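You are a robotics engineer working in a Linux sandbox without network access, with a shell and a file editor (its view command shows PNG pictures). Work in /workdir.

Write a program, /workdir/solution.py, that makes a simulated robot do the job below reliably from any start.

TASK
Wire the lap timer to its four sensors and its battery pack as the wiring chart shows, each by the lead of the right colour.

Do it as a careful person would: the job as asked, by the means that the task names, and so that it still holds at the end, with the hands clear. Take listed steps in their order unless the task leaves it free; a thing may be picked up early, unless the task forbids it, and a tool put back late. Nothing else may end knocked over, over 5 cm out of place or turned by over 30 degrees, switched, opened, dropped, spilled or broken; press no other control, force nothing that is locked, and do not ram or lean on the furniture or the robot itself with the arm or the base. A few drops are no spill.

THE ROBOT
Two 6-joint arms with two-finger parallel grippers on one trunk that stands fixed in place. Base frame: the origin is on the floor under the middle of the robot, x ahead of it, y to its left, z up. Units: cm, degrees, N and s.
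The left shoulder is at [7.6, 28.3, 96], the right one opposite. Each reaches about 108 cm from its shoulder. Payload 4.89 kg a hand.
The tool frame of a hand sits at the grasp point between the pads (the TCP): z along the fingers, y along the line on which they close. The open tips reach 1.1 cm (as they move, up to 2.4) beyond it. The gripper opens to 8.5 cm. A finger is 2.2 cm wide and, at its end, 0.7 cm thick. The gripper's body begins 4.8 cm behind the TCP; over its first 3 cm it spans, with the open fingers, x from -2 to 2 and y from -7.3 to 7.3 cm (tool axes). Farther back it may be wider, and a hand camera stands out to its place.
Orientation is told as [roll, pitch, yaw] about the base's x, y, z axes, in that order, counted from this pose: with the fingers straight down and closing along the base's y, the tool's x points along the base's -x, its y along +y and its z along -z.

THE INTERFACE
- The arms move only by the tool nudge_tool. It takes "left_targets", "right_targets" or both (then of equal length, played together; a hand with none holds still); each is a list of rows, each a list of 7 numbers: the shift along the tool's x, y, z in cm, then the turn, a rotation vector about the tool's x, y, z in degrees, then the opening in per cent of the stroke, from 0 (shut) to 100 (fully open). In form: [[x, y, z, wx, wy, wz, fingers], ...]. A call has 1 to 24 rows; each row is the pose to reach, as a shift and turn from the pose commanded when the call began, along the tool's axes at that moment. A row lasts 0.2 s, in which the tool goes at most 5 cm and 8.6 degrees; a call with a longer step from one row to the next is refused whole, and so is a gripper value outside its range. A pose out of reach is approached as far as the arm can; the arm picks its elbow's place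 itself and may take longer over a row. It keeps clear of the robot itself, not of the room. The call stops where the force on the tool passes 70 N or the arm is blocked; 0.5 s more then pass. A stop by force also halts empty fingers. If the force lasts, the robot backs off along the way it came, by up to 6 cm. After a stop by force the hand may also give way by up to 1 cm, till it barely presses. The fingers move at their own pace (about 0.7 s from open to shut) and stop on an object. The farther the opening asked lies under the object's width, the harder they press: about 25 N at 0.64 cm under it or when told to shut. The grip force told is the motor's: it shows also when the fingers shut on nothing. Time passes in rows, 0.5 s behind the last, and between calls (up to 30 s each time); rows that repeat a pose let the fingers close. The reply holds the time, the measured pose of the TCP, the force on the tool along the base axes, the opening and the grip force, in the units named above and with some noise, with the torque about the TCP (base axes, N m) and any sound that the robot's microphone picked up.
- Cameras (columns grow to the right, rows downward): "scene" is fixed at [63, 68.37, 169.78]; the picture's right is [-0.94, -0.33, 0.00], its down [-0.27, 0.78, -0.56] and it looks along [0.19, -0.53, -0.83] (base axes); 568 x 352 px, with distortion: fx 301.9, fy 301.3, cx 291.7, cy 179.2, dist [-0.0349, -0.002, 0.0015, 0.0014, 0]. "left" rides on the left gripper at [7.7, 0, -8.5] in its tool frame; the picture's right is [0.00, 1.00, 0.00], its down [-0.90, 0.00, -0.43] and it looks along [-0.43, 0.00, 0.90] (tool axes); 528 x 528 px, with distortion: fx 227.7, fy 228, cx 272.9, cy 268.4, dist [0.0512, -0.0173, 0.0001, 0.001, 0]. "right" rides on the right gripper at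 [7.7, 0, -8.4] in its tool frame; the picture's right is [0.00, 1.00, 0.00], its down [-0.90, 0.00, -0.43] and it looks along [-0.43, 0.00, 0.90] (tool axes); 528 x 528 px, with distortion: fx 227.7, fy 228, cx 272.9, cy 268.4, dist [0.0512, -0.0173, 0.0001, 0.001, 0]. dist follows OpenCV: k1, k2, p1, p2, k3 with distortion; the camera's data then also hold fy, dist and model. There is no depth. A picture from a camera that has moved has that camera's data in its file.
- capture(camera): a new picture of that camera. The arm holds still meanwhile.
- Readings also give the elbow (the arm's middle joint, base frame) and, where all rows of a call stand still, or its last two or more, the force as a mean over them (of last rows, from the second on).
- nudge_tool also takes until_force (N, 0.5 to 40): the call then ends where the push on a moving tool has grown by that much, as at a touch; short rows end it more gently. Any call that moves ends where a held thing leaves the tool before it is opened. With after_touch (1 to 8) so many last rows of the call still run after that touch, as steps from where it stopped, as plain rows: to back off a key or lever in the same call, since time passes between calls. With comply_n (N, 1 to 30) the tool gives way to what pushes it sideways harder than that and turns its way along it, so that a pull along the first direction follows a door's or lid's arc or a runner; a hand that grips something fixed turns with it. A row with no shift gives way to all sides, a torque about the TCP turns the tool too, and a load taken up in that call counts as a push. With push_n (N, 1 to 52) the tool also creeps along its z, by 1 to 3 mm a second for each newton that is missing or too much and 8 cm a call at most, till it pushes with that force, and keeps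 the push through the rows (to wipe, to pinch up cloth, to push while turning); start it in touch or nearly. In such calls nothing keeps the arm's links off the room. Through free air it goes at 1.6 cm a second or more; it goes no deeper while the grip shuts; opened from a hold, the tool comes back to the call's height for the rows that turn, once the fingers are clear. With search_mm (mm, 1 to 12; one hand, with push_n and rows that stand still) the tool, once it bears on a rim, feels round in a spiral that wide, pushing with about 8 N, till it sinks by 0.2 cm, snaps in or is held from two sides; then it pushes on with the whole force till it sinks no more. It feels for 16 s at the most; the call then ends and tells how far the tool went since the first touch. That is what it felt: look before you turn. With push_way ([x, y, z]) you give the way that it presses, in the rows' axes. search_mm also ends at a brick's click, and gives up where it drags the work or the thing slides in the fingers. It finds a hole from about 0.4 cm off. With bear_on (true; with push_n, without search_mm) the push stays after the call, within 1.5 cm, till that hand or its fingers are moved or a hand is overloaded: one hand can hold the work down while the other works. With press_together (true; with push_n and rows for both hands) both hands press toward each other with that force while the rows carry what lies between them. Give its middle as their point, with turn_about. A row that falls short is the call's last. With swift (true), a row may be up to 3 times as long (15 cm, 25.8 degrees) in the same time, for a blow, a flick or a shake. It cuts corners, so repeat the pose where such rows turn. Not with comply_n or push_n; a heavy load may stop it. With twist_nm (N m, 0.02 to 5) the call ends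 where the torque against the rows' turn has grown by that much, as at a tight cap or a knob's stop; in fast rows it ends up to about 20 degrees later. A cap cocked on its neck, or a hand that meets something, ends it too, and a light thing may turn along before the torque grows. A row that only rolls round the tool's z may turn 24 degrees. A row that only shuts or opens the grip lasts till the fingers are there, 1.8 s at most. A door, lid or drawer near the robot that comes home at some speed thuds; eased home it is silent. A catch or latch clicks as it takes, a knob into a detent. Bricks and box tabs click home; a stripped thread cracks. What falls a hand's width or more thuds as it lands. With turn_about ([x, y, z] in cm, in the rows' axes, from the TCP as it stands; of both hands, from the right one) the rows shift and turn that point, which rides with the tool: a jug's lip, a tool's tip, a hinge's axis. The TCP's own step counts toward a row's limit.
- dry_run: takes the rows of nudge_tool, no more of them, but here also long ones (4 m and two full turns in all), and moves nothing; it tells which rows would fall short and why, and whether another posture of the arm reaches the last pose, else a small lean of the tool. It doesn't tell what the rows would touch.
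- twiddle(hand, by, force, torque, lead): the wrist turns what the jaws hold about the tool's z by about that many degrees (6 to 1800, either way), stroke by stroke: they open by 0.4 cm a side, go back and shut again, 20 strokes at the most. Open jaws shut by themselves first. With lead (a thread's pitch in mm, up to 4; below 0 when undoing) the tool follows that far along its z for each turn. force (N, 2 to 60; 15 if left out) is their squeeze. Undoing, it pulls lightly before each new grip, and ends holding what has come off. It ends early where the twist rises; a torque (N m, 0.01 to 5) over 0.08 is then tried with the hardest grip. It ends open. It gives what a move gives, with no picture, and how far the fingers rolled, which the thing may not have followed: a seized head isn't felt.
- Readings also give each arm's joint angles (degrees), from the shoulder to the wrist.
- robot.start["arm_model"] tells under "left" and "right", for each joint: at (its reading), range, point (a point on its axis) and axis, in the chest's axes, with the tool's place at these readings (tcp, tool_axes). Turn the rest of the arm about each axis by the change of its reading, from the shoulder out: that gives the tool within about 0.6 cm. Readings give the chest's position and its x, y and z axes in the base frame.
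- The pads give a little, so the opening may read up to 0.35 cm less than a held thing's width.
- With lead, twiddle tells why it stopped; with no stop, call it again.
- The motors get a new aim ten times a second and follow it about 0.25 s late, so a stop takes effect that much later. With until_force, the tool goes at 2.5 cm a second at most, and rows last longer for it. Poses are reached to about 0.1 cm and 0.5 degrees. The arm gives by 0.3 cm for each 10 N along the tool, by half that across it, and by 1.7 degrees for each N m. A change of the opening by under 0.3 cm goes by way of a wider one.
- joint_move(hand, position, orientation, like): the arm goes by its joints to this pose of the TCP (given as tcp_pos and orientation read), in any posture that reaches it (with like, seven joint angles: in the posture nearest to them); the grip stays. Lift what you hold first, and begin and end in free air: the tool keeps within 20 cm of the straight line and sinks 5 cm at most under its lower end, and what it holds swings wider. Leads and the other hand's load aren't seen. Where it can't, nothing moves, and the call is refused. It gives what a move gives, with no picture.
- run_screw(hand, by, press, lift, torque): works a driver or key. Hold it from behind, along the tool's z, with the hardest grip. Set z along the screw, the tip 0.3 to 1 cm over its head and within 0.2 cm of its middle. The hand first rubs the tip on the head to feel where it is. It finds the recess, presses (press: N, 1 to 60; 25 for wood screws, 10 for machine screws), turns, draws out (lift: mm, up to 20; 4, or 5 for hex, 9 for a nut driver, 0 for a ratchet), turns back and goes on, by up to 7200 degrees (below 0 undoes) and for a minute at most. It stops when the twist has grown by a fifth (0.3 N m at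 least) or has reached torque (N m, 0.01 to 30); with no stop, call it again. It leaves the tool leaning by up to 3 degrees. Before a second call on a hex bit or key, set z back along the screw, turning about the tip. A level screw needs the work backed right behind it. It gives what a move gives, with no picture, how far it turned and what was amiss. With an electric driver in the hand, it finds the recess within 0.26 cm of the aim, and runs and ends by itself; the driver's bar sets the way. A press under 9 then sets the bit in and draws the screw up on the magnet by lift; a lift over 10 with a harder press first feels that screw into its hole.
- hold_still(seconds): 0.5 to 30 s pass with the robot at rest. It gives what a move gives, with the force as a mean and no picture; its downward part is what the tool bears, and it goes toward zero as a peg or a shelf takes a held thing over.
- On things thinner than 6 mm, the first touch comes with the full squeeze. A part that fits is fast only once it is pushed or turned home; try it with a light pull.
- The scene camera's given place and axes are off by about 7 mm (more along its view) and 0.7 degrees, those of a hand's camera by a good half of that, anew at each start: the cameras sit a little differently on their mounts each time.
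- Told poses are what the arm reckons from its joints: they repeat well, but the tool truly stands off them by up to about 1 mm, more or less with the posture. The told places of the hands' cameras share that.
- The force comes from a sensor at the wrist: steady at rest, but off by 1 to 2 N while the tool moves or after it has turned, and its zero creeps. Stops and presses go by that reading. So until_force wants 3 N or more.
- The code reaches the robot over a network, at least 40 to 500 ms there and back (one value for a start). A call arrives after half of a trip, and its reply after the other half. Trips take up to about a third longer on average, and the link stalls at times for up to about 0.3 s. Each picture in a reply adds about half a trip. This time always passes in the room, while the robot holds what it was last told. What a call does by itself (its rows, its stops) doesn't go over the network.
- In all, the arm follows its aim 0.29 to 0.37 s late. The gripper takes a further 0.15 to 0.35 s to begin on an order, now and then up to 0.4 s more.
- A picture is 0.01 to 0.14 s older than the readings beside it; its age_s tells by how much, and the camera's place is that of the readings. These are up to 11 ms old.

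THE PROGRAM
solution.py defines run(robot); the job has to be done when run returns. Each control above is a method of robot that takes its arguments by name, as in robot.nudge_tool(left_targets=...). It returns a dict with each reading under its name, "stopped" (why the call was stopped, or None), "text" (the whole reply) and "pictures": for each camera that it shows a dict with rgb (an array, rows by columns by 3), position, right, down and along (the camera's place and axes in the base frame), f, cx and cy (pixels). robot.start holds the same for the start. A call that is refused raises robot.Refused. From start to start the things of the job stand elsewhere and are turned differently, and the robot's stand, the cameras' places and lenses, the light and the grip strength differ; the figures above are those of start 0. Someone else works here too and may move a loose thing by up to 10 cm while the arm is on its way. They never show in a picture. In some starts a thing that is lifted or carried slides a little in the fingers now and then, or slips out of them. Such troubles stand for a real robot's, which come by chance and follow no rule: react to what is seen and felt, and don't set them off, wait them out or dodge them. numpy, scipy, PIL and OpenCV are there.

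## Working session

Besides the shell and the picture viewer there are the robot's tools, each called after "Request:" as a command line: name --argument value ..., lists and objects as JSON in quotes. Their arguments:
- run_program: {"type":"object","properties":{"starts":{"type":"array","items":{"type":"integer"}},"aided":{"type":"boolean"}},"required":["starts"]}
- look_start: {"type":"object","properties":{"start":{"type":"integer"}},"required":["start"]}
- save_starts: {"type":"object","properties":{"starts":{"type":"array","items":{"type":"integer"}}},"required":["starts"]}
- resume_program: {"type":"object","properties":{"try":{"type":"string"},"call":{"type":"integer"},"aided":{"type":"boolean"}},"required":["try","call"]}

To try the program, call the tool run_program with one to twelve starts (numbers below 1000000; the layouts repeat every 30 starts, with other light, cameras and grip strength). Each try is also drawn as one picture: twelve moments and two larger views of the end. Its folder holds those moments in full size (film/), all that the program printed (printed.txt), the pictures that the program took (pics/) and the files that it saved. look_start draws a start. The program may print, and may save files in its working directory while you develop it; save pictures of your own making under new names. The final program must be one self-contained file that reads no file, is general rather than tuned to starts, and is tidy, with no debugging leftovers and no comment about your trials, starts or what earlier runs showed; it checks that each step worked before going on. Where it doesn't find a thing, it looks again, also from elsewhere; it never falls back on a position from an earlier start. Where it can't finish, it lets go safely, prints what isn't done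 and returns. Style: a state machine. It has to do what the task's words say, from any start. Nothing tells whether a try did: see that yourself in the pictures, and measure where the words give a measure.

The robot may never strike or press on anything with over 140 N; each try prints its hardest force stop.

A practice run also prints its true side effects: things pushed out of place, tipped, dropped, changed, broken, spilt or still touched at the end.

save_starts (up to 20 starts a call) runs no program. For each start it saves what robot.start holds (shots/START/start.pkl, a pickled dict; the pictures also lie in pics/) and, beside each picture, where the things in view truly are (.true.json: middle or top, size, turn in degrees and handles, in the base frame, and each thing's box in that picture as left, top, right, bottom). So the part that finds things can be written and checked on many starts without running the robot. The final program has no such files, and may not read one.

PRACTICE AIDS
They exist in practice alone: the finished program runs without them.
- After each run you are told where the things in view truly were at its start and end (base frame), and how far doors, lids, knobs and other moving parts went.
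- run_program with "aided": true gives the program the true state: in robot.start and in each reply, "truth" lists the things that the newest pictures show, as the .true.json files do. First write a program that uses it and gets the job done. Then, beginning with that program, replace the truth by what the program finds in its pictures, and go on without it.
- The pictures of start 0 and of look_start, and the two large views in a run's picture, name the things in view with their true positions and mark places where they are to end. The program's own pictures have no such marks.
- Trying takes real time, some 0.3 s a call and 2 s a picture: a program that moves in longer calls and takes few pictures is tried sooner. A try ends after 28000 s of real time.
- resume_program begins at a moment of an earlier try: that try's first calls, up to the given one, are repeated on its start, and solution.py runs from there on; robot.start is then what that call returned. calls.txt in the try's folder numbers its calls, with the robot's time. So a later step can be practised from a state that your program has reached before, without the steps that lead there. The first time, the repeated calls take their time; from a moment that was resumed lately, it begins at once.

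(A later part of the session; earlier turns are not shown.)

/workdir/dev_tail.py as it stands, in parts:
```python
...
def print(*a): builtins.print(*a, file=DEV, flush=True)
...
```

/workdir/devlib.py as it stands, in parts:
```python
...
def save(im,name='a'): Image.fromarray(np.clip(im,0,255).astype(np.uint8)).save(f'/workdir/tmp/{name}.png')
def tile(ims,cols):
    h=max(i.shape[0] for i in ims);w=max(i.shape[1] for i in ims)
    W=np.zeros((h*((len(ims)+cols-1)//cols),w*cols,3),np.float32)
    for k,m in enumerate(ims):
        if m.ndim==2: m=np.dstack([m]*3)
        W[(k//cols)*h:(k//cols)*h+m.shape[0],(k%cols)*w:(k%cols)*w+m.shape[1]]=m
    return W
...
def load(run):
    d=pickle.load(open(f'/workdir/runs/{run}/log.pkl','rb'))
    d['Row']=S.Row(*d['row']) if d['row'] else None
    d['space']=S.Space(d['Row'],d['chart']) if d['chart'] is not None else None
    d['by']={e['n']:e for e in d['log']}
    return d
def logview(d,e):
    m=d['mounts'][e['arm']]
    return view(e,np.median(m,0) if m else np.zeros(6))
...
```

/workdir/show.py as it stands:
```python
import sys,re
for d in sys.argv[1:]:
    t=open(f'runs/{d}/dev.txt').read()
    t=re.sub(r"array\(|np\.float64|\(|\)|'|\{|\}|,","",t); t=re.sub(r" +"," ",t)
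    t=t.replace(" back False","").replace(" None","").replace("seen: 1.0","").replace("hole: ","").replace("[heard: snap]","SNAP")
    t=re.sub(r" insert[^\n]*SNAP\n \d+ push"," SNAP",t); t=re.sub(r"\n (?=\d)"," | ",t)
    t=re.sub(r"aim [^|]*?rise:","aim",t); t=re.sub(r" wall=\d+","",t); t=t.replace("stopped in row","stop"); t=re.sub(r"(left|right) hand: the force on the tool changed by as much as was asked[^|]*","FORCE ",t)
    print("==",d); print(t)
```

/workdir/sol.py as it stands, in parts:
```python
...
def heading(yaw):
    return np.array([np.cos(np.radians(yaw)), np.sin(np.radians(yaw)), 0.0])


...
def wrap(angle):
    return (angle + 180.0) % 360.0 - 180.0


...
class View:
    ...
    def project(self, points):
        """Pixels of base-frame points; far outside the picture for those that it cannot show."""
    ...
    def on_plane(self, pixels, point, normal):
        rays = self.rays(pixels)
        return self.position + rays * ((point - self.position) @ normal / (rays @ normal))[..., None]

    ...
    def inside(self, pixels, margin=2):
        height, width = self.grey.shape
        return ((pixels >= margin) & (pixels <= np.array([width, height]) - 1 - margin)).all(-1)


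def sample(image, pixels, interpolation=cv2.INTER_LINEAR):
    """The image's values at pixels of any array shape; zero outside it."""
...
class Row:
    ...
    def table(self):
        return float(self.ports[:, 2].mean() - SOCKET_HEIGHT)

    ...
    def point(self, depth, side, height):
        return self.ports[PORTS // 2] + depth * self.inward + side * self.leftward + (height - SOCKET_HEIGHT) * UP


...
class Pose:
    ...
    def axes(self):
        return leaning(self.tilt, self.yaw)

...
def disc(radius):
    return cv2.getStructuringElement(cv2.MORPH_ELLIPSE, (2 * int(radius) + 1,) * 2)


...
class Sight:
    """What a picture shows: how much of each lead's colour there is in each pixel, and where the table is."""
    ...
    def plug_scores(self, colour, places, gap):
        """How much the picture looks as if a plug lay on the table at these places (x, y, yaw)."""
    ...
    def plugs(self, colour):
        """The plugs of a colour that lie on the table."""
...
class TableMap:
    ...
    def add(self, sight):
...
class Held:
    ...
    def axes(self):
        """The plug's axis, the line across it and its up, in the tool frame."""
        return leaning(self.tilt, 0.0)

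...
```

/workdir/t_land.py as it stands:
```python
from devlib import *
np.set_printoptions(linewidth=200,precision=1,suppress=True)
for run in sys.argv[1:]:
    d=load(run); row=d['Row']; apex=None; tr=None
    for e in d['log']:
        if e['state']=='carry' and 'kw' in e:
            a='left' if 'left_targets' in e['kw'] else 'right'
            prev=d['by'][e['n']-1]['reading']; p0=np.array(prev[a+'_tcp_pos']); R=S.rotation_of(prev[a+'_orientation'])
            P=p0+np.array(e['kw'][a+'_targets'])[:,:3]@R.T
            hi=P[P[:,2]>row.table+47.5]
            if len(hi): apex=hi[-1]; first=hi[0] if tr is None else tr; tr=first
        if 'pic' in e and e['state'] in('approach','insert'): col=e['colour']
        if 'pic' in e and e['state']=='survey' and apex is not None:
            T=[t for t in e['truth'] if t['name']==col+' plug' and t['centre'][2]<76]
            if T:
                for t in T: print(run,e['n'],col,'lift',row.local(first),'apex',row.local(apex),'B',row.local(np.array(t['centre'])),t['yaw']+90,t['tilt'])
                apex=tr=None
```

```bash
cd /workdir && python3 show.py 015_start1 015_start2 015_start23 015_start24 | cut -c1-420
```

```text
== 015_start1
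blue: 0 5 red: 1 7 white: 2 6 green: 3 9 yellow: 4 8 [81.97 -5.8 77.57] [103.35 -11.28 74.1 17.24] [5 4]
34 t=60 red left plug [86.34 26.98] tilt 20 yaw -0 cost 0.5 1 | 41 picked w: 1.4 dz: 0.1 cost: 0.5 tilt: 20.0 | 47 aim 0.11 pitch: -0.6 | 49 SNAP gap: -1.07
56 t=156 red left plug [71.87 29.59] tilt 25 yaw 68 cost 0.2 7 | 63 picked w: 1.4 dz: 0.08 cost: 0.25 tilt: 25.0 | 69 aim -0.02 pitch: -1.51 | 71 SNAP gap: -1.16
80 t=227 green left plug [105.2 19.26] tilt 30 yaw -30 cost 0.5 3 | 87 picked w: 1.4 dz: 0.08 cost: 0.75 tilt: 35.0 | 93 aim 0.05 pitch: 0.3 | 95 SNAP gap: -1.2
102 t=323 green right plug [69.83 23.68] tilt 20 yaw 57 cost 0.3 9 | 110 picked w: 1.4 dz: 0.01 cost: 0.3 tilt: 20.0 | 115 aim 0.03 pitch: -1.21 | 117 SNAP gap: -0.88
124 t=393 yellow right plug [106.06 -42.55] tilt 30 yaw 33 cost 0.5 8 | 131 picked w: 1.4 dz: 0.02 cost: 0.75 tilt: 35.0 | 139 aim 0.02 pitch: -1.51 | 141 SNAP gap: -0.86
148 t=517 yellow left plug [65.97 1.35] tilt 20 yaw 70 cost 0.0 4 | 155 picked w: 1.33 dz: 0.07 cost: 0.0 tilt: 20.0 | 161 aim 0.07 pitch: 0.6 | 163 SNAP gap: -1.14
170 t=571 blue right plug [ 92.61 -56.53] tilt 20 yaw -32 cost 0.0 0 | 177 picked w: 1.33 dz: 0.02 cost: 0.0 tilt: 20.0 | 184 aim 0.05 pitch: -0.3 | 186 SNAP gap: -0.86
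193 t=664 blue right plug [ 68.09 -34.36] tilt 20 yaw -80 cost 0.0 5 | 200 picked w: 1.33 dz: 0.03 cost: 0.0 tilt: 20.0 | 206 aim -0.02 pitch: -1.51 | 208 SNAP gap: -1.01
215 t=730 white left plug [106.46 34.77] tilt 30 yaw -32 cost 0.5 6 | 222 picked w: 1.4 dz: 0.07 cost: 0.75 tilt: 35.0 | 228 aim 0.13 pitch: -0.3 | 230 SNAP gap: -1.08
237 t=827 white left plug [69.77 36.76] tilt 20 yaw 58 cost 0.0 2 | 244 picked w: 1.33 dz: 0.09 cost: 0.0 tilt: 20.0 | 249 aim -0.01 pitch: -0.3 | 251 SNAP gap: -1.13
All five leads are plugged in.
end 267 t=913 red: 2 green: 2 blue: 2 yellow: 2 white: 2

== 015_start2
blue: 0 5 red: 1 7 white: 2 6 green: 3 9 yellow: 4 8 [81.98 -5.92 77.5 ] [105.66 -11.16 73.9 16.94] [5 4]
34 t=55 blue right plug [ 86.65 -50.14] tilt 20 yaw 18 cost 0.0 0 | 41 picked w: 1.41 dz: 0.13 cost: 0.0 tilt: 20.0 | 47 aim 0.09 pitch: 0.6 | 49 SNAP gap: -1.08
56 t=146 blue right plug [ 69.27 -32.19] tilt 20 yaw -68 cost 0.0 5 | 63 picked w: 1.28 dz: 0.15 cost: 0.0 tilt: 20.0 | 69 aim -0.1 pitch: -0.9 | 71 SNAP gap: -1.08
78 t=206 white left plug [91.75 39.92] tilt 20 yaw -12 cost 0.0 6 | 85 picked w: 1.41 dz: 0.14 cost: 0.0 tilt: 20.0 | 91 aim 0.03 pitch: -0.3 | 93 SNAP gap: -1.22
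100 t=297 white left plug [72.62 38.43] tilt 20 yaw 61 cost 0.0 2 | 107 picked w: 1.32 dz: 0.13 cost: 0.0 tilt: 20.0 | 113 aim 0.07 pitch: 0.6 | 115 SNAP gap: -1.04
122 t=357 yellow right plug [101.4 -40.8] tilt 20 yaw -10 cost 0.0 8 | 129 picked w: 1.41 dz: 0.14 cost: 0.0 tilt: 20.0 | 135 aim 0.04 pitch: -1.51 | 137 SNAP gap: -1.03
144 t=450 yellow right plug [ 71.16 -43.61] tilt 20 yaw -53 cost 0.0 4 | 151 picked w: 1.32 dz: 0.15 cost: 0.0 tilt: 20.0 | 156 aim 0.16 pitch: 0.0 | 158 push gap: -0.07 | 161 aim 0.07 pitch: 2.71 | 163 push gap: 0.08 | 166 aim -0.03 pitch: 0.3 | 168 SNAP gap: -0.93
175 t=518 red left plug [87.73 20.36] tilt 10 yaw -145 back True cost 5.7 [77.42 27.56] -135 | 183 picked w: 1.36 dz: 0.43 cost: 5.7 tilt: 10.0
210 t=632 red left plug [77.51 27.39] tilt 20 yaw 53 cost 0.0 1 | 217 picked w: 1.28 dz: 0.13 cost: 0.0 tilt: 20.0 | 224 aim 0.14 pitch: -0.9 | 226 SNAP gap: -1.08
233 t=720 red left plug [68.49 35.23] tilt 25 yaw 118 cost 0.2 7 | 241 picked w: 1.41 dz: 0.16 cost: 0.25 tilt: 25.0 | 249 aim 0.15 pitch: -2.71 | 251 push gap: -0.75 | 254 aim 0.28 pitch: 0.9 | 256 push gap: 0.21 | 259 aim -0.06 pitch: 3.91 | 261 push gap: -0.14 | 264 aim 0.11 pitch: 1.21 | 266 push gap: 0.61
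red lead: its plug did not go into the socket
280 t=846 red left plug [73.88 32.03] tilt 25 yaw 32 cost 0.2 7 | 287 picked w: 1.32 dz: 0.18 cost: 0.25 tilt: 25.0 | 291 aim -0.02 pitch: -1.81 | 293 SNAP gap: -1.11
302 t=911 green left cable 5 [102.99 15.51] tilt 30 yaw -29 cost 7.0 [76.71 28.69] -29 | 309 picked w: 0.27 dz: 0.15 cost: 7.0 tilt: 30.0
322 t=970 green left plug [80.7 24.22] tilt 20 yaw -37 cost 0.0 3 | 329 picked w: 1.41 dz: 0.14 cost: 0.0 tilt: 20.0 | 336 aim 0.1 pitch: 0.9 | 338 SNAP gap: -1.07
345 t=1060 green right plug [69.41 24.35] tilt 20 yaw 103 cost 0.3 9 | 353 picked w: 1.32 dz: 0.23 cost: 0.3 tilt: 20.0 | 360 aim -0.07 pitch: -0.6 | 362 SNAP gap: -0.87
All five leads are plugged in.
end 378 t=1150 red: 4 green: 3 blue: 2 yellow: 2 white: 2

== 015_start23
blue: 0 5 red: 1 7 white: 2 6 green: 3 9 yellow: 4 8 [81.93 -6.01 77.58] [114.91 -5.53 74.06 -12.71] [5 4]
34 t=52 green left plug [88.28 28.23] tilt 20 yaw -23 cost 0.6 3 | 41 picked w: 1.4 dz: 0.01 cost: 0.0 tilt: 20.0 | 47 aim 0.07 pitch: -0.6 | 49 SNAP gap: -0.93
56 t=141 green right plug [71.07 27.76] tilt 20 yaw 70 cost 0.3 9 | 64 picked w: 1.36 dz: 0.09 cost: 0.3 tilt: 20.0 | 70 aim -0.19 pitch: -1.21 | 72 SNAP gap: -1.18
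79 t=208 red left plug [93.81 22.63] tilt 15 yaw 21 cost 2.8 1 | 86 picked w: 1.36 dz: 0.36 cost: 2.55 tilt: 15.0 | 93 aim 0.04 pitch: -1.51 | 95 SNAP gap: -0.96
102 t=301 red left plug [72.07 30.99] tilt 25 yaw 52 cost 0.2 7 | 109 picked w: 1.29 dz: 0.02 cost: 0.25 tilt: 25.0 | 114 aim -0.07 pitch: -1.21 | 116 SNAP gap: -1.09
123 t=361 yellow right plug [ 94.75 -37.04] tilt 0 yaw 145 back True cost 5.0 [ 77.05 -44.79] -135
yellow lead: it is not where it was seen
136 t=387 yellow right plug [ 94.75 -36.99] tilt 0 yaw 145 back True cost 5.0 [ 77.05 -44.79] -135
yellow lead: it keeps shifting
151 t=416 yellow right plug [ 94.81 -37.04] tilt 0 yaw 145 back True cost 5.0 [ 77.05 -44.79] -135
yellow lead: it keeps shifting
166 t=445 yellow right plug [ 94.74 -37.02] tilt 0 yaw 145 back True cost 5.0 [ 77.05 -44.79] -135
yellow lead: it is not where it was seen
179 t=470 yellow right plug [ 94.73 -36.99] tilt 0 yaw 145 back True cost 5.0 [ 77.05 -44.79] -135
yellow lead: it is not where it was seen
192 t=495 white left plug [109.18 36.2 ] tilt 35 yaw 15 cost 3.8 6
white lead: it is not where it was seen
202 t=513 blue right plug [111.32 -52.02] tilt 40 yaw -3 cost 7.0 [ 75.24 -52.49] 0 | 209 picked w: 1.4 dz: 0.07 cost: 7.0 tilt: 40.0
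225 t=611 blue right plug [ 76.85 -52.32] tilt 20 yaw 30 cost 0.0 0 | 232 picked w: 1.29 dz: 0.05 cost: 0.0 tilt: 20.0 | 238 aim 0.06 pitch: -3.91 | 240 SNAP gap: -1.13
247 t=696 blue right plug [ 67.47 -31.22] tilt 20 yaw -80 cost 0.0 5 | 254 picked w: 1.33 dz: 0.06 cost: 0.0 tilt: 20.0 | 260 aim -0.01 pitch: -2.11 | 262 SNAP gap: -0.93
269 t=755 white left cable 5 [106.55 29.02] tilt 30 yaw 3 cost 7.0 [76.76 28.49] 3 | 276 picked w: 0.27 dz: -0.01 cost: 7.0 tilt: 30.0
289 t=810 white left plug [81.36 28.25] tilt 20 yaw -7 cost 0.0 6 | 296 picked w: 1.4 dz: 0.02 cost: 0.0 tilt: 20.0 | 302 aim -0.01 pitch: 0.3 | 304 SNAP gap: -1.01
311 t=899 white left plug [73.81 38.86] tilt 20 yaw 73 cost 0.0 2 | 318 picked w: 1.4 dz: 0.02 cost: 0.0 tilt: 20.0 | 324 aim -0.09 pitch: 0.6 | 326 SNAP gap: -1.13
333 t=958 yellow right plug [ 94.8 -37.06] tilt 0 yaw 147 back True cost 5.0 [ 77.05 -44.79] -135
yellow lead: it is not where it was seen
346 t=984 yellow right plug [ 94.76 -37.03] tilt 0 yaw 147 back True cost 5.0 [ 77.05 -44.79] -135
yellow lead: it is not where it was seen
357 t=1005 yellow right cable 25 [ 73.35 -39.49] tilt 0 yaw -19 cost 7.0 [ 69.3 -62.98] -19 | 364 picked w: 0.31 dz: 0.07 cost: 7.0 tilt: 0.0
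378 t=1053 yellow right plug [ 87. -57.34] tilt 20 yaw -7 cost 0.0 8 | 385 picked w: 1.4 dz: 0.07 cost: 0.0 tilt: 20.0 | 391 aim -0.12 pitch: -2.41 | 393 SNAP gap: -1.13
400 t=1138 yellow right plug [ 66.41 -48.97] tilt 20 yaw -115 cost 0.0 4 | 408 picked w: 1.4 dz: 0.05 cost: 0.0 tilt: 20.0 | 415 aim 0.11 pitch: 0.3 | 417 SNAP gap: -1.07
All five leads are plugged in.
end 433 t=1216 red: 2 green: 2 blue: 3 yellow: 10 white: 4

== 015_start24
blue: 0 5 red: 1 7 white: 2 6 green: 3 9 yellow: 4 8 [81.88 -6.07 77.59] [115.92 -13.86 73.96 -11.44] [5 4]
34 t=62 red left plug [94.18 22.28] tilt 20 yaw -13 cost 0.0 1 | 41 picked w: 1.39 dz: -0.02 cost: 0.0 tilt: 20.0 | 47 aim 0.08 pitch: 0.0 | 49 SNAP gap: -0.99
56 t=162 red left plug [67.39 29.2 ] tilt 25 yaw 71 cost 0.2 7 | 63 picked w: 1.28 dz: -0.02 cost: 0.25 tilt: 25.0 | 69 aim -0.04 pitch: 2.41 | 71 SNAP gap: -1.1
78 t=229 blue right plug [ 94.58 -49.69] tilt 20 yaw 3 cost 0.0 0 | 85 picked w: 1.39 dz: 0.03 cost: 0.0 tilt: 20.0 | 91 aim -0.02 pitch: 0.0 | 93 SNAP gap: -1.12
100 t=326 blue right plug [ 69.08 -39.3 ] tilt 20 yaw -67 cost 2.2 5
blue lead: it is not where it was seen
109 t=346 blue left plug [ 69.06 -39.33] tilt 35 yaw -67 cost 5.9 5
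blue lead: it is not where it was seen
119 t=369 blue right cable 5 [ 67.26 -34.98] tilt 0 yaw -80 cost 7.0 [ 72.33 -28.55] -80 | 128 picked w: 0.27 dz: 0.04 cost: 7.0 tilt: 0.0
140 t=420 blue right plug [ 73.66 -32.45] tilt 20 yaw -68 cost 0.0 5 | 147 picked w: 1.33 dz: 0.03 cost: 0.0 tilt: 20.0 | 153 aim -0.05 pitch: -1.21 | 155 SNAP gap: -1.0
162 t=485 green left plug [89.09 28.84] tilt 20 yaw -28 cost 2.5 3 | 169 picked w: 1.39 dz: 0.05 cost: 1.2 tilt: 20.0 | 175 aim -0.01 pitch: -0.6 | 177 SNAP gap: -1.05
184 t=579 green right plug [71.39 22.44] tilt 20 yaw 67 cost 0.3 9 | 192 picked w: 1.39 dz: 0.04 cost: 0.3 tilt: 20.0 | 198 aim -0.2 pitch: 5.71 | 200 SNAP gap: -1.12
209 t=656 yellow right plug [ 90.7 -39.99] tilt 0 yaw 10 cost 4.0 [ 76.49 -49.56] 0 | 216 picked w: 1.39 dz: 0.02 cost: 4.0 tilt: 0.0
233 t=757 yellow right plug [ 69.2 -37.89] tilt 20 yaw 35 cost 0.0 8 | 240 picked w: 1.28 dz: 0.02 cost: 0.0 tilt: 20.0 | 246 aim -0.03 pitch: -2.11 | 248 SNAP gap: -1.0
255 t=848 yellow right plug [ 68.87 -44.59] tilt 20 yaw -68 cost 0.0 4 | 262 picked w: 1.28 dz: 0.02 cost: 0.0 tilt: 20.0 | 268 aim 0.13 pitch: 0.6 | 270 SNAP gap: -0.99
277 t=908 white left plug [108.6 42.04] tilt 35 yaw 28 cost 3.8 6 | 284 picked w: 1.33 dz: -0.03 cost: 3.75 tilt: 35.0 | 291 aim -0.01 pitch: 0.6 | 293 SNAP gap: -1.07
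300 t=1011 white left plug [70.63 36.69] tilt 20 yaw 80 cost 0.0 2
white lead: it is not where it was seen
309 t=1032 white right plug [70.64 36.74] tilt 35 yaw 80 cost 3.5 2 | 317 picked w: 1.33 dz: 0.03 cost: 1.05 tilt: 35.0 | 323 aim -0.07 pitch: -0.6 | 325 SNAP gap: -1.02
All five leads are plugged in.
end 341 t=1123 red: 2 green: 2 blue: 5 yellow: 3 white: 3
```

```bash
cd /workdir && python3 t_land.py 015_start1 015_start2 015_start23 015_start24 | cut -c1-220
```

```text
015_start1 55 red lift [-4.3 32.7 49.1] apex [-5.  37.4 48. ] B [-9.9 35.3  0.7] 68.0 90
015_start1 99 green lift [-2.  32.3 48. ] apex [-7.2 31.2 48. ] B [-11.8  29.6   0.7] 56.0 90
015_start1 145 yellow lift [ -1.8 -43.3  48.1] apex [-10.8  14.8  47.9] B [-15.8   7.1   0.6] 69.0 90
015_start1 190 blue lift [ -3.8 -44.8  49.3] apex [ -9.6 -34.4  47.9] B [-13.6 -28.7   0.7] -79.0 89
015_start1 234 white lift [-1.8 49.4 48.1] apex [-5.  47.8 47.9] B [-11.9  42.5   0.6] 59.0 90
015_start2 53 blue lift [ -4.4 -49.5  49.1] apex [ -8.5 -28.3  48. ] B [-12.6 -26.4   0.6] -68.0 90
015_start2 97 white lift [-3.9 49.5 49.3] apex [-5.  47.8 48. ] B [-9.1 44.4  0.7] 64.0 90
015_start2 141 yellow lift [ -2.3 -37.1  47.9] apex [ -4.9 -41.8  47.9] B [-10.8 -37.7   0.6] -52.0 90
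015_start2 207 red lift [-8.8 29.5 49.3] apex [-8.9 52.2 48. ] B [-4.3 33.3  0.7] 52.0 88
015_start2 232 red lift [-10.1  45.7  49.3] apex [-10.8  38.7  48. ] B [-13.3  41.1   0.7] 120.0 90
015_start2 342 green lift [-4.7 41.9 49.3] apex [-9.6 31.3 47.9] B [-12.4  30.4   0.7] 104.0 90
015_start23 53 green lift [-4.1 39.6 49.1] apex [-7.2 37.5 47.9] B [-10.7  34.    0.7] 68.0 90
015_start23 99 red lift [-3.4 29.9 49.3] apex [-4.9 38.9 48. ] B [-9.8 37.   0.7] 230.0 90
015_start23 222 blue lift [ -1.5 -43.1  48.1] apex [ -5.  -39.1  47.9] B [-10.  -41.9   0.6] 46.0 90
015_start23 222 blue lift [ -1.5 -43.1  48.1] apex [ -5.  -39.1  47.9] B [ -4.9 -46.3   0.8] 31.0 85
015_start23 244 blue lift [-11.5 -37.4  49.3] apex [-11.9 -28.3  48. ] B [-14.4 -25.3   0.6] 101.0 90
015_start23 308 white lift [-4.6 44.9 49.3] apex [-4.9 46.3 48. ] B [-8.1 44.9  0.7] 76.0 90
015_start23 397 yellow lift [ -4.2 -50.2  49.1] apex [ -7.2 -41.9  48. ] B [-15.4 -42.9   0.7] 246.0 90
015_start24 53 red lift [-3.6 29.9 49.3] apex [-9.6 37.3 48. ] B [-14.5  35.3   0.6] 254.0 90
015_start24 97 blue lift [ -3.5 -49.4  49.2] apex [ -8.4 -28.3  47.9] B [-12.4 -33.3   1.6] 177.0 52
015_start24 181 green lift [-4.  41.2 49.3] apex [-8.4 31.4 48. ] B [-10.3  28.6   0.7] 67.0 90
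015_start24 230 yellow lift [ -3.7 -37.3  49.3] apex [ -9.5 -28.8  48. ] B [-12.5 -31.9   0.6] 31.0 90
015_start24 230 yellow lift [ -3.7 -37.3  49.3] apex [ -9.5 -28.8  48. ] B [ -5.1 -43.2   0.6] 7.0 90
015_start24 252 yellow lift [ -8.  -47.1  49.3] apex [ -8.5 -40.4  48. ] B [-12.8 -38.7   0.7] -67.0 90
015_start24 297 white lift [-1.9 41.  48.1] apex [-5.1 47.7 47.8] B [-11.3  42.8   0.6] 258.0 90
```

```bash
cd /workdir && cat > t_x.py <<'E'
from devlib import *
for run,rng in (('015_start23',(123,202)),('015_start24',(100,119)),('015_start24',(300,317))):
    d=load(run)
    print(run,[(e['n'],e['state'],e['arm']) for e in d['log'] if 'pic' in e and rng[0]<e['n']<=rng[1] and e['state']=='approach'])
E
python3 t_x.py
```

```text
015_start23 [(126, 'approach', 'right'), (128, 'approach', 'right'), (139, 'approach', 'right'), (141, 'approach', 'right'), (143, 'approach', 'right'), (154, 'approach', 'right'), (156, 'approach', 'right'), (158, 'approach', 'right'), (169, 'approach', 'right'), (171, 'approach', 'right'), (182, 'approach', 'right'), (184, 'approach', 'right'), (194, 'approach', 'left')]
015_start24 [(102, 'approach', 'right'), (112, 'approach', 'left')]
015_start24 [(302, 'approach', 'left'), (312, 'approach', 'right')]
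```

```bash
cd /workdir && cat > t_x.py <<'E'
from devlib import *
ims=[]
for run,ns in (('015_start23',(126,128,141,194)),('015_start24',(102,302))):
    d=load(run)
    for n in ns:
        e=d['by'][n]; v=logview(d,e); sp=d['space']; sp.plugged=e['plugged']
        s=S.Sight(v,sp); ps=s.plugs(e['colour'])
        print(run,n,e['colour'],[(p.middle[:2].round(1).tolist(),round(p.yaw),round(p.score,2)) for p in ps])
        im=v.rgb.copy(); im[~s.shown]*=0.55; im[s.shown&~s.table]=im[s.shown&~s.table]*0.6+[60,0,60]
        ims.append(np.ascontiguousarray(np.rot90(im,2)))
save(tile(ims,3))
E
python3 t_x.py
```

```text
015_start23 126 yellow [([91.2, -41.4], -37, 0.81)]
015_start23 128 yellow []
015_start23 141 yellow [([94.7, -36.9], -33, 0.8)]
015_start23 194 white [([111.0, 30.8], 13, 0.8), ([109.3, 36.3], 19, 0.77)]
015_start24 102 blue []
015_start24 302 white []
```

View /workdir/tmp/a.png

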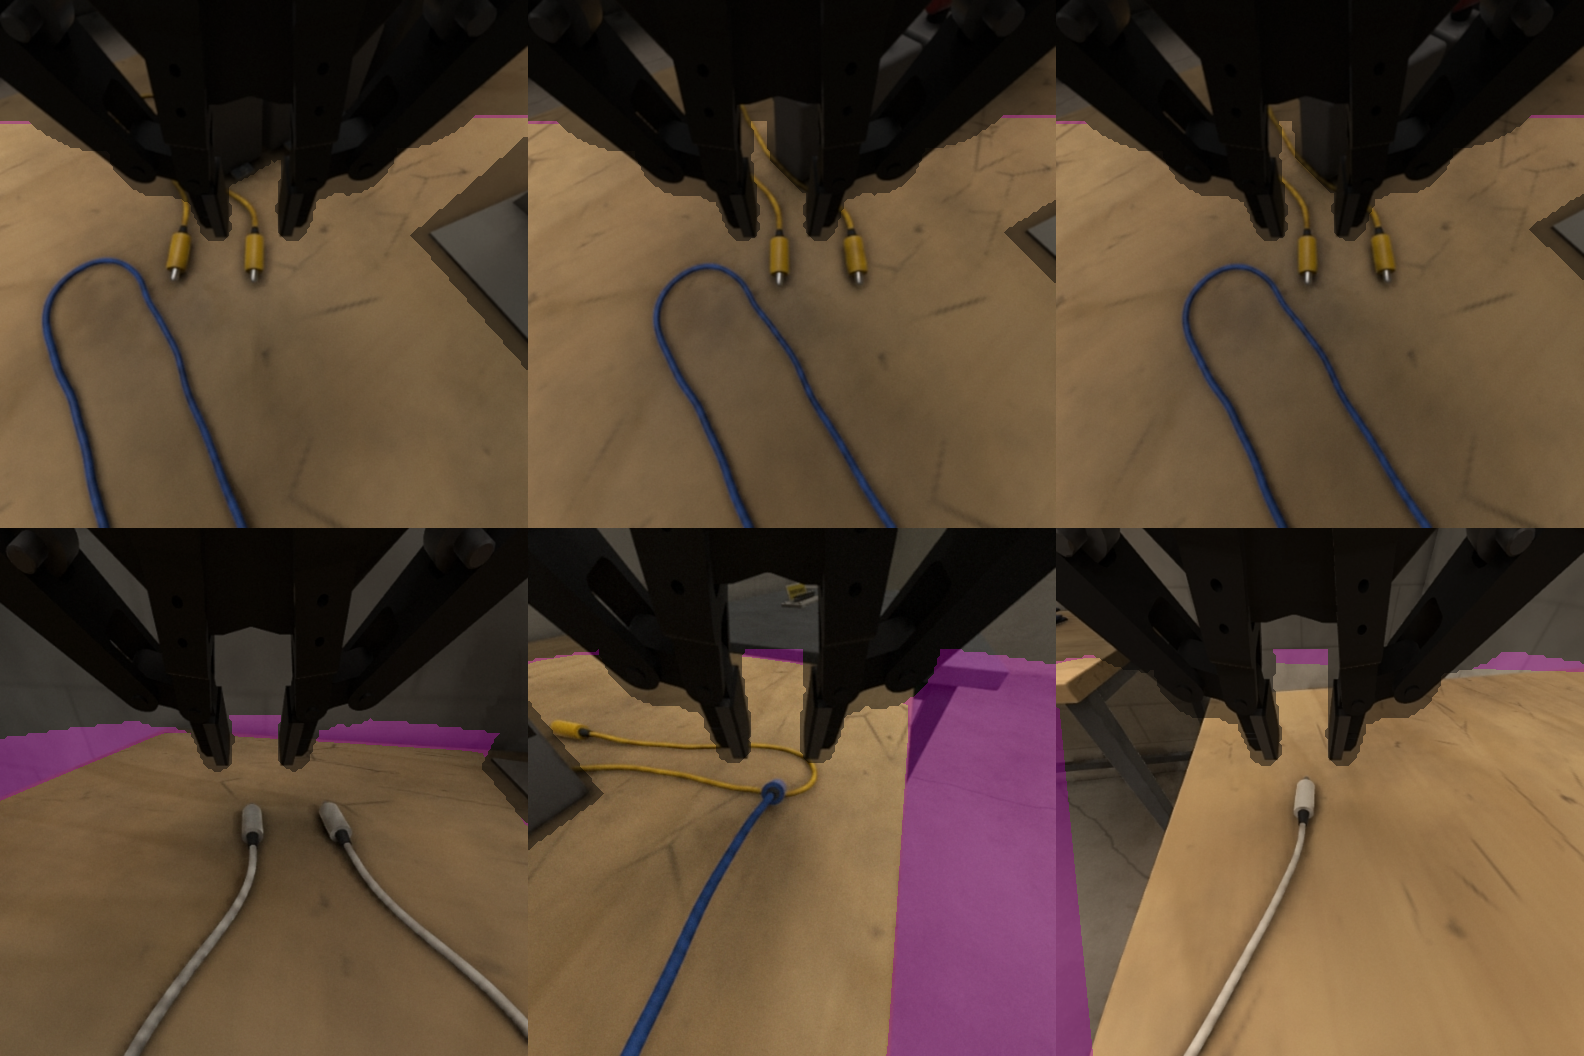

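```bash
cd /workdir && cat > t_x.py <<'E'
from devlib import *
ims=[]
for run,ns in (('015_start23',(126,128,141)),('015_start24',(302,))):
    d=load(run)
    for n in ns:
        e=d['by'][n]; v=logview(d,e); sp=d['space']; sp.plugged=e['plugged']; c=e['colour']
        s=S.Sight(v,sp)
        th=cv2.distanceTransform(((s.shares[c] > 0.5) & s.shown & s.table).astype(np.uint8),cv2.DIST_L2,5)
        rows,cols=np.nonzero((th>1.8)&(th==cv2.dilate(th,S.disc(2))))
        seeds=v.on_plane(np.c_[cols,rows],sp.row.point(0,0,S.BARREL_RADIUS),S.UP)
        radii=th[rows,cols]*((seeds-v.position)@v.axes[:,2])/v.lens[0,0]
        print(run,n,np.sort(radii)[::-1][:12].round(2))
        for t in e['truth']:
            if t['name']==c+' plug':
                m=np.array(t['middle']); print('  true',m, [round(float(s.plug_scores(c,np.array([[m[0],m[1],y]]),0.22)[0]),2) for y in (t['turn']+90,)] if 'turn' in t else t)
        im=np.hstack([np.rot90(v.rgb,2)[200:330,150:380],np.dstack([np.rot90(s.shares[c]*255,2)[200:330,150:380]]*3),np.dstack([np.rot90(s.dark*255,2)[200:330,150:380]]*3)])
        ims.append(cv2.resize(im,None,fx=2,fy=2,interpolation=cv2.INTER_NEAREST))
save(tile(ims,1))
E
python3 t_x.py | cut -c1-300
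```

```text
015_start23 126 [0.44 0.41 0.41 0.4  0.4  0.4  0.4  0.4  0.39 0.39 0.39 0.39]Traceback (most recent call last):
  File "/workdir/t_x.py", line 15, in <module>
    m=np.array(t['middle']); print('  true',m, [round(float(s.plug_scores(c,np.array([[m[0],m[1],y]]),0.22)[0]),2) for y in (t['turn']+90,)] if 'turn' in t else t)
               ~^^^^^^^^^^
KeyError: 'middle'
```

View /workdir/tmp/a.png

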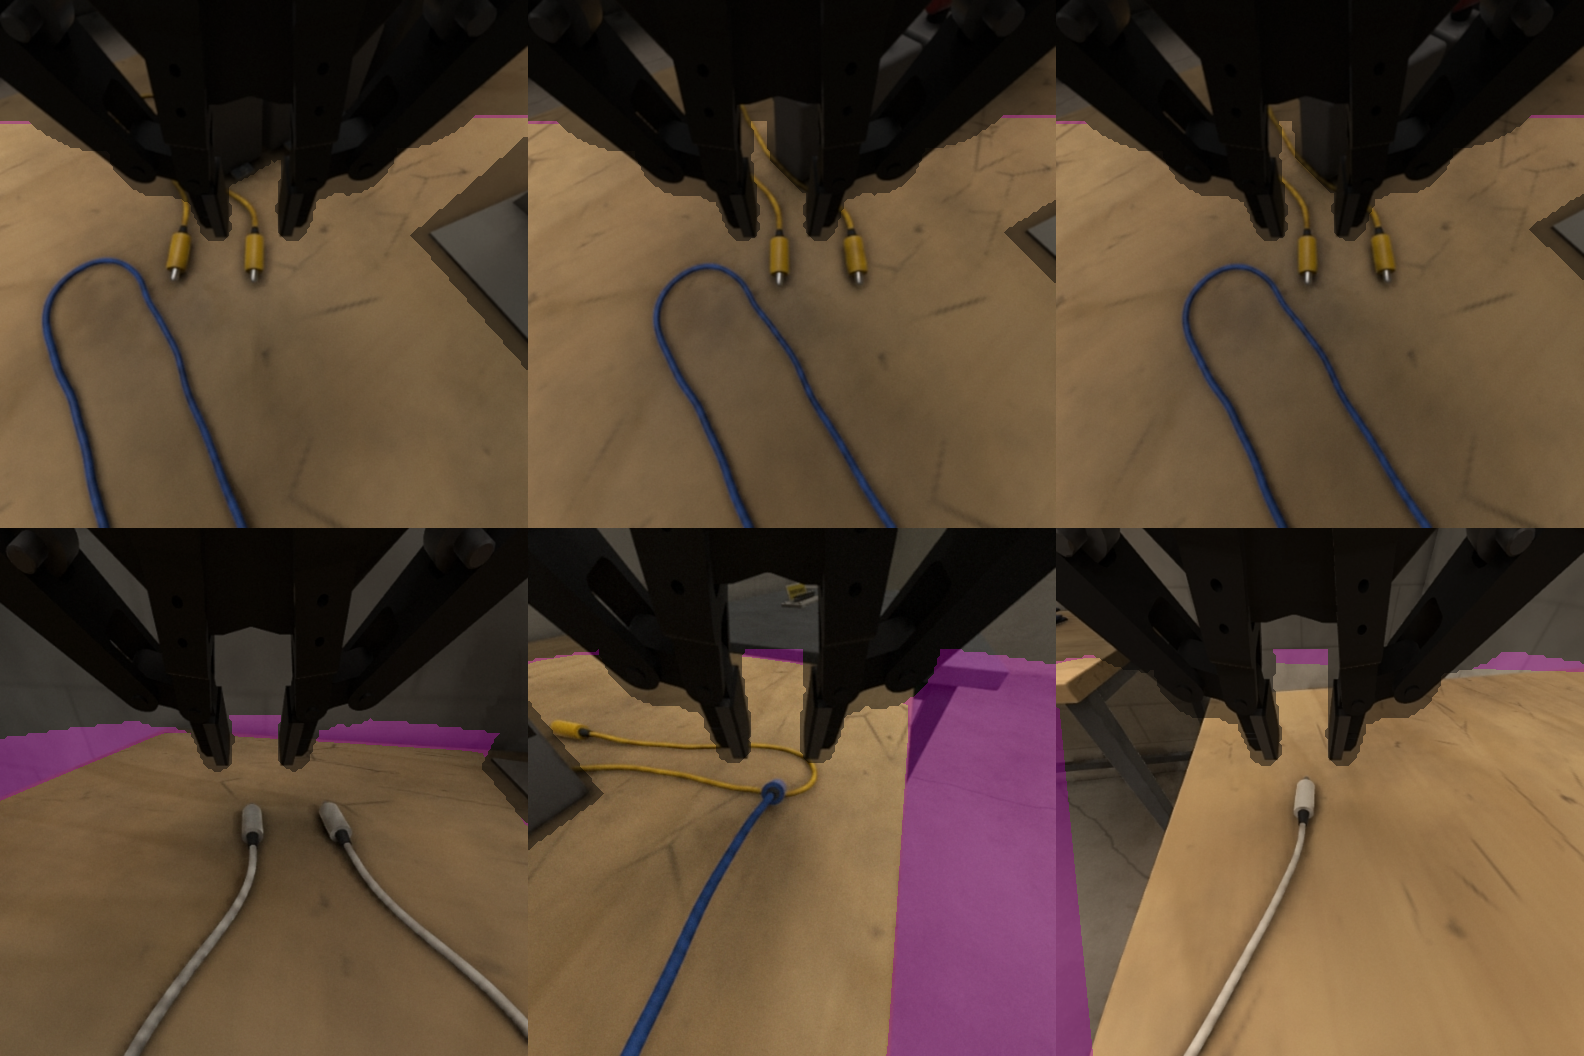

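```bash
cd /workdir && sed -i '/for t in e\[.truth.\]/,+2d' t_x.py && python3 t_x.py | cut -c1-300; cat t_plugs.py | head -50; python3 -c "
from devlib import *
d=load('015_start23'); print(d['by'][126]['truth'][:3])"
```

```text
015_start23 126 [0.44 0.41 0.41 0.4  0.4  0.4  0.4  0.4  0.39 0.39 0.39 0.39]
015_start23 128 [0.42 0.39 0.39 0.39 0.39 0.39 0.39 0.38 0.38 0.38 0.38 0.38]
015_start23 141 [0.42 0.4  0.39 0.39 0.39 0.39 0.39 0.39 0.39 0.39 0.38 0.38]
015_start24 302 [1.67 1.46 1.45 1.44 1.44 1.33 1.27 1.27 1.26 1.15 1.04 0.98]
from devlib import *
import time
np.set_printoptions(linewidth=200,precision=2,suppress=True)
rows=pickle.load(open('tmp/rows.pkl','rb')); charts=pickle.load(open('tmp/charts.pkl','rb'))
errs=[];ims=[]
PAL=dict(red=(255,0,0),green=(0,255,0),blue=(0,80,255),yellow=(255,255,0),white=(255,255,255))
for s in SURVEY:
    sh=survey(s)['shots']; off,row=rows[s]; sp=S.Space(row,np.array(charts[s],float))
    for k,x in enumerate(sh[:4]):
        v=view(x,off[x['arm']]); t0=time.time(); si=S.Sight(v,sp); t1=time.time()
        for c in S.COLOURS:
            T=[t for t in x['truth'] if t['name']==c+' plug']; P=si.plugs(c); used=set()
            for p in P:
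                d=[np.linalg.norm(np.array(t['centre'])-p.middle) for t in T]
                if not d or min(d)>1.2: print(s,k,'FALSE',p); continue
                t=T[int(np.argmin(d))]; used.add(int(np.argmin(d)))
                e=(p.middle-t['centre']); h=t['yaw']+90
                errs.append((e@S.heading(h),e@S.heading(h+90),S.wrap(p.yaw-h),p.score,np.linalg.norm(p.middle-v.position)))
                if abs(errs[-1][2])>12 or p.score<0.6: print(s,k,c,np.array(errs[-1]))
            for i,t in enumerate(T):
                px=v.project(np.array(t['centre'])[None])
                if i not in used and v.inside(px,8).all() and S.sample(si.shown.astype(np.float32),px)[0]>.9: print(s,k,'MISS',c,t['centre'],px[0])
        if s in (1,2,5) and k<3:
            im=v.rgb*0.4*(0.3+0.7*si.shown[...,None]); im[~si.table]+=(30,0,40)
            for c in S.COLOURS: im=im+(si.shares[c]*si.shown)[...,None]*(np.array(PAL[c])-im)
            ims.append(np.rot90(im,2))
print(t1-t0,time.time()-t1)
e=np.array(errs); print(len(e),np.percentile(e,[1,10,50,90,99],axis=0))
save(tile(ims,3))
[{'name': 'blue lead', 'centre': [97.8, -48.4, 74.3], 'corners': [[88.7, -45.9, 74.2], [88.7, -50.4, 74.2], [109.1, -51.9, 74.7], [109.4, -46.1, 74.7]], 'top_z': 74.7}, {'name': 'blue plug', 'centre': [111.6, -46.3, 74.7], 'size': [1.4, 1.4, 4.8], 'yaw': -93.0, 'tilt': 90, 'foot_top_z': [74.0, 75.4]}, {'name': 'blue plug', 'centre': [111.3, -52.0, 74.7], 'size': [1.4, 1.4, 4.8], 'yaw': -93.0, 'tilt': 90, 'foot_top_z': [74.0, 75.4]}]
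```

View /workdir/tmp/a.png

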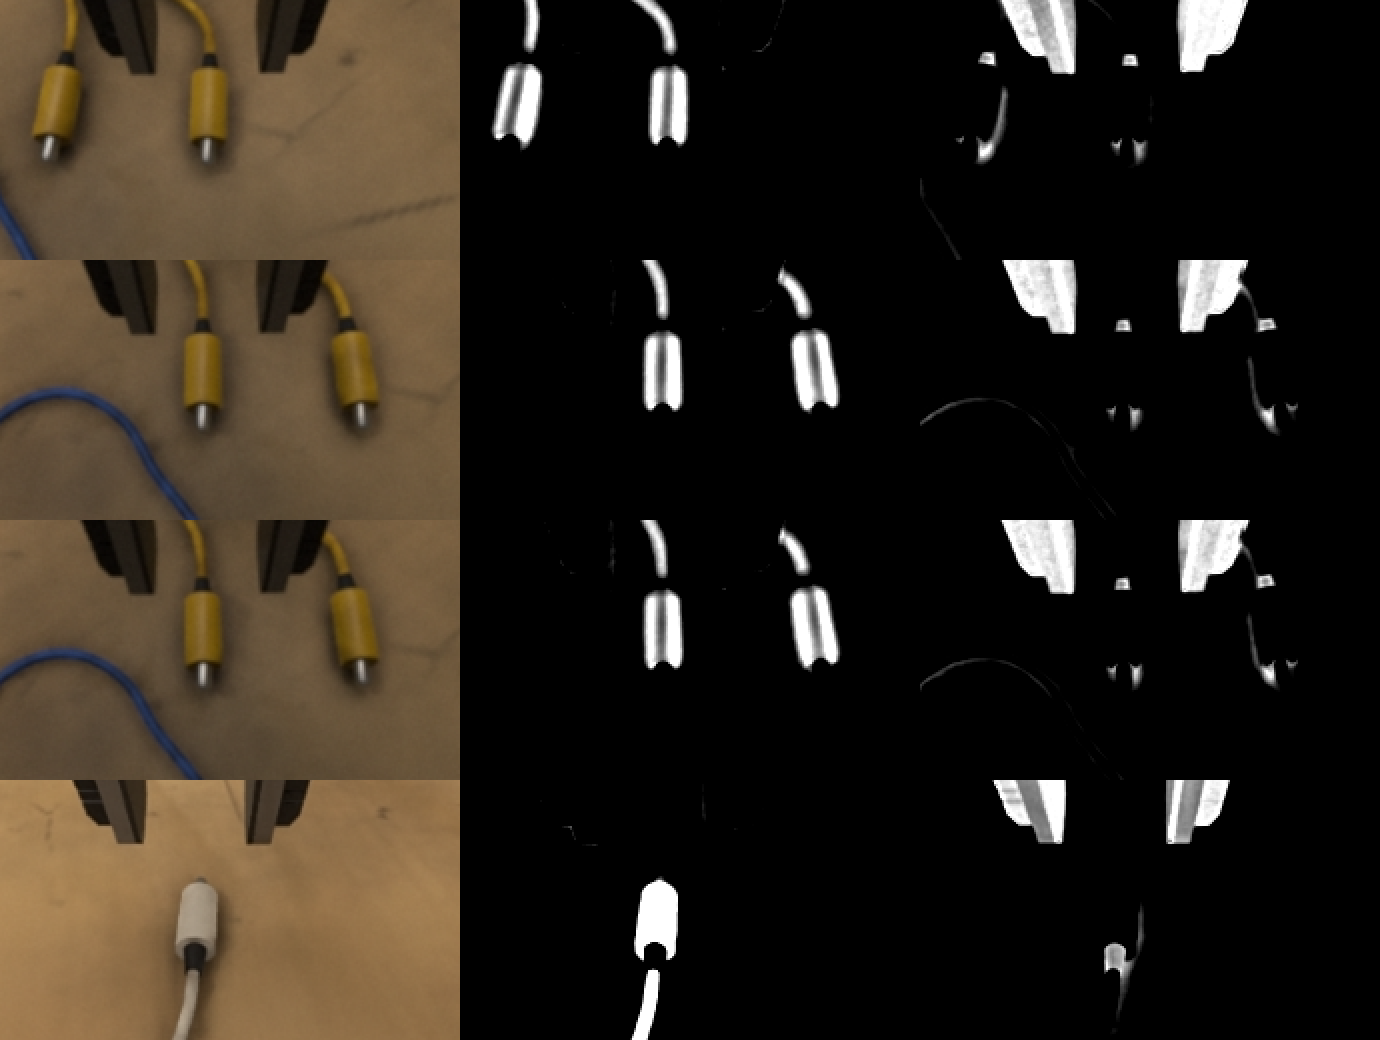

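```bash
cd /workdir && cat > t_det.py <<'E'
from devlib import *
import time
from multiprocessing import Pool
np.set_printoptions(linewidth=200,precision=2,suppress=True)
def one(run):
    d=load(run); out=[]; errs=[]
    for e in d['log']:
        if 'pic' not in e or e['state'] not in ('survey','choose','approach') or not e.get('truth'): continue
        v=logview(d,e); sp=d['space']; sp.plugged=e['plugged']; si=S.Sight(v,sp)
        for c in S.COLOURS:
            T=[t for t in e['truth'] if t['name']==c+' plug']; P=si.plugs(c); used=set()
            for p in P:
                dd=[np.linalg.norm(np.array(t['centre'])-p.middle) for t in T]
                if not dd or min(dd)>1.2:
                    out.append(('FALSE',run,e['n'],e['state'],c,p.middle[:2].round(1).tolist(),round(p.score,2),round(min(dd or [99]),1))); continue
                t=T[int(np.argmin(dd))]; used.add(int(np.argmin(dd)))
                er=p.middle-t['centre']; h=t['yaw']+90; dy=S.wrap(2*(p.yaw-h))/2
                errs.append((er@S.heading(p.yaw),er@S.heading(p.yaw+90),dy,p.score,np.linalg.norm(p.middle-v.position)))
            for i,t in enumerate(T):
                m=np.array(t['centre']); 
                if i in used or m[2]>75.1 or np.linalg.norm(m-v.position)>45: continue
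                px=v.project(m+np.outer([-2.6,0,2.6],S.heading(t['yaw']+90)))
                if v.inside(px,8).all() and S.sample(si.shown.astype(np.float32),px).min()>.9:
                    out.append(('MISS',run,e['n'],e['state'],c,m[:2].tolist(),round(float(np.linalg.norm(m-v.position))),bool(S.sample(si.table.astype(np.float32),px).min()>.9)))
    return out,errs
if __name__=='__main__':
    t0=time.time(); R=Pool(2).map(one,sys.argv[1:])
    out=sum((r[0] for r in R),[]); e=np.array(sum((r[1] for r in R),[]))
    pickle.dump(out,open('tmp/det.pkl','wb'))
    print(len(e),'miss',sum(o[0]=='MISS' for o in out),'false',sum(o[0]=='FALSE' for o in out),round(time.time()-t0)); print(np.percentile(e,[1,10,50,90,99],axis=0))
    for o in out[:45]: print(*o)
E
python3 t_det.py 015_start{1,2,23,24} 013_start{1,2,14,27} 011_start{5,8}
```

```text
1296 miss 24 false 44 95
[[ -0.27  -0.32 -73.2    0.53  15.74]
 [ -0.16  -0.11  -3.     0.68  17.35]
 [ -0.01   0.    -1.     0.8   37.96]
 [  0.2    0.19   2.     0.9   48.61]
 [  0.58   0.51   8.1    0.94  59.3 ]]
FALSE 015_start2 33 survey red [84.6, 18.2] 0.57 3.9
FALSE 015_start2 56 survey red [84.4, 18.3] 0.57 4.0
FALSE 015_start2 56 survey white [87.9, 40.9] 0.53 3.8
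FALSE 015_start2 78 survey red [84.5, 18.2] 0.55 4.0
FALSE 015_start2 99 survey red [84.4, 18.2] 0.56 4.0
FALSE 015_start2 121 survey red [84.6, 18.1] 0.56 3.9
FALSE 015_start2 144 survey red [84.6, 18.0] 0.56 4.0
FALSE 015_start2 175 survey red [84.6, 18.1] 0.58 3.9
MISS 015_start23 126 approach yellow [94.8, -36.9] 18 True
MISS 015_start23 128 approach yellow [94.8, -36.9] 18 True
MISS 015_start23 128 approach yellow [91.3, -41.6] 17 True
MISS 015_start23 139 approach yellow [94.8, -36.9] 18 True
MISS 015_start23 141 approach yellow [91.3, -41.6] 17 True
MISS 015_start23 143 approach yellow [94.8, -36.9] 18 True
MISS 015_start23 154 approach yellow [94.8, -36.9] 18 True
MISS 015_start23 156 approach yellow [91.3, -41.6] 17 True
MISS 015_start23 158 approach yellow [94.8, -36.9] 17 True
MISS 015_start23 169 approach yellow [94.8, -36.9] 18 True
MISS 015_start23 171 approach yellow [94.8, -36.9] 18 True
MISS 015_start23 171 approach yellow [91.3, -41.6] 17 True
MISS 015_start23 182 approach yellow [94.8, -36.9] 18 True
MISS 015_start23 184 approach yellow [94.8, -36.9] 18 True
MISS 015_start23 184 approach yellow [91.3, -41.6] 17 True
MISS 015_start23 336 approach yellow [94.8, -36.9] 17 True
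MISS 015_start23 338 approach yellow [94.8, -36.9] 18 True
MISS 015_start23 338 approach yellow [91.3, -41.6] 17 True
MISS 015_start23 349 approach yellow [94.8, -36.9] 17 True
MISS 015_start23 349 approach yellow [91.3, -41.6] 19 True
FALSE 015_start24 112 approach blue [70.1, -41.0] 0.51 2.1
FALSE 015_start24 187 approach white [108.4, 35.3] 0.59 3.5
FALSE 015_start24 235 approach red [65.4, -11.3] 0.54 17.5
MISS 015_start24 302 approach white [70.7, 36.8] 17 True
FALSE 013_start1 58 choose red [86.1, 34.7] 0.56 1.9
FALSE 013_start1 60 choose white [106.1, 41.9] 0.53 4.1
FALSE 013_start1 82 choose red [86.0, 34.6] 0.55 1.9
FALSE 013_start1 85 approach red [85.4, 32.5] 0.63 1.9
FALSE 013_start1 88 approach red [88.1, 33.6] 0.56 2.0
FALSE 013_start1 103 approach red [85.6, 32.5] 0.62 1.8
FALSE 013_start1 106 approach red [86.9, 34.3] 0.61 1.6
FALSE 013_start1 109 approach red [85.3, 32.1] 0.58 2.1
FALSE 013_start1 121 choose white [106.0, 41.7] 0.54 4.1
FALSE 013_start1 143 choose white [106.0, 41.8] 0.58 4.1
FALSE 013_start1 178 approach white [107.9, 34.5] 0.59 1.4
FALSE 013_start1 187 approach green [83.5, 29.2] 0.56 2.1
FALSE 013_start1 222 survey yellow [79.7, -47.3] 0.59 1.6
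```

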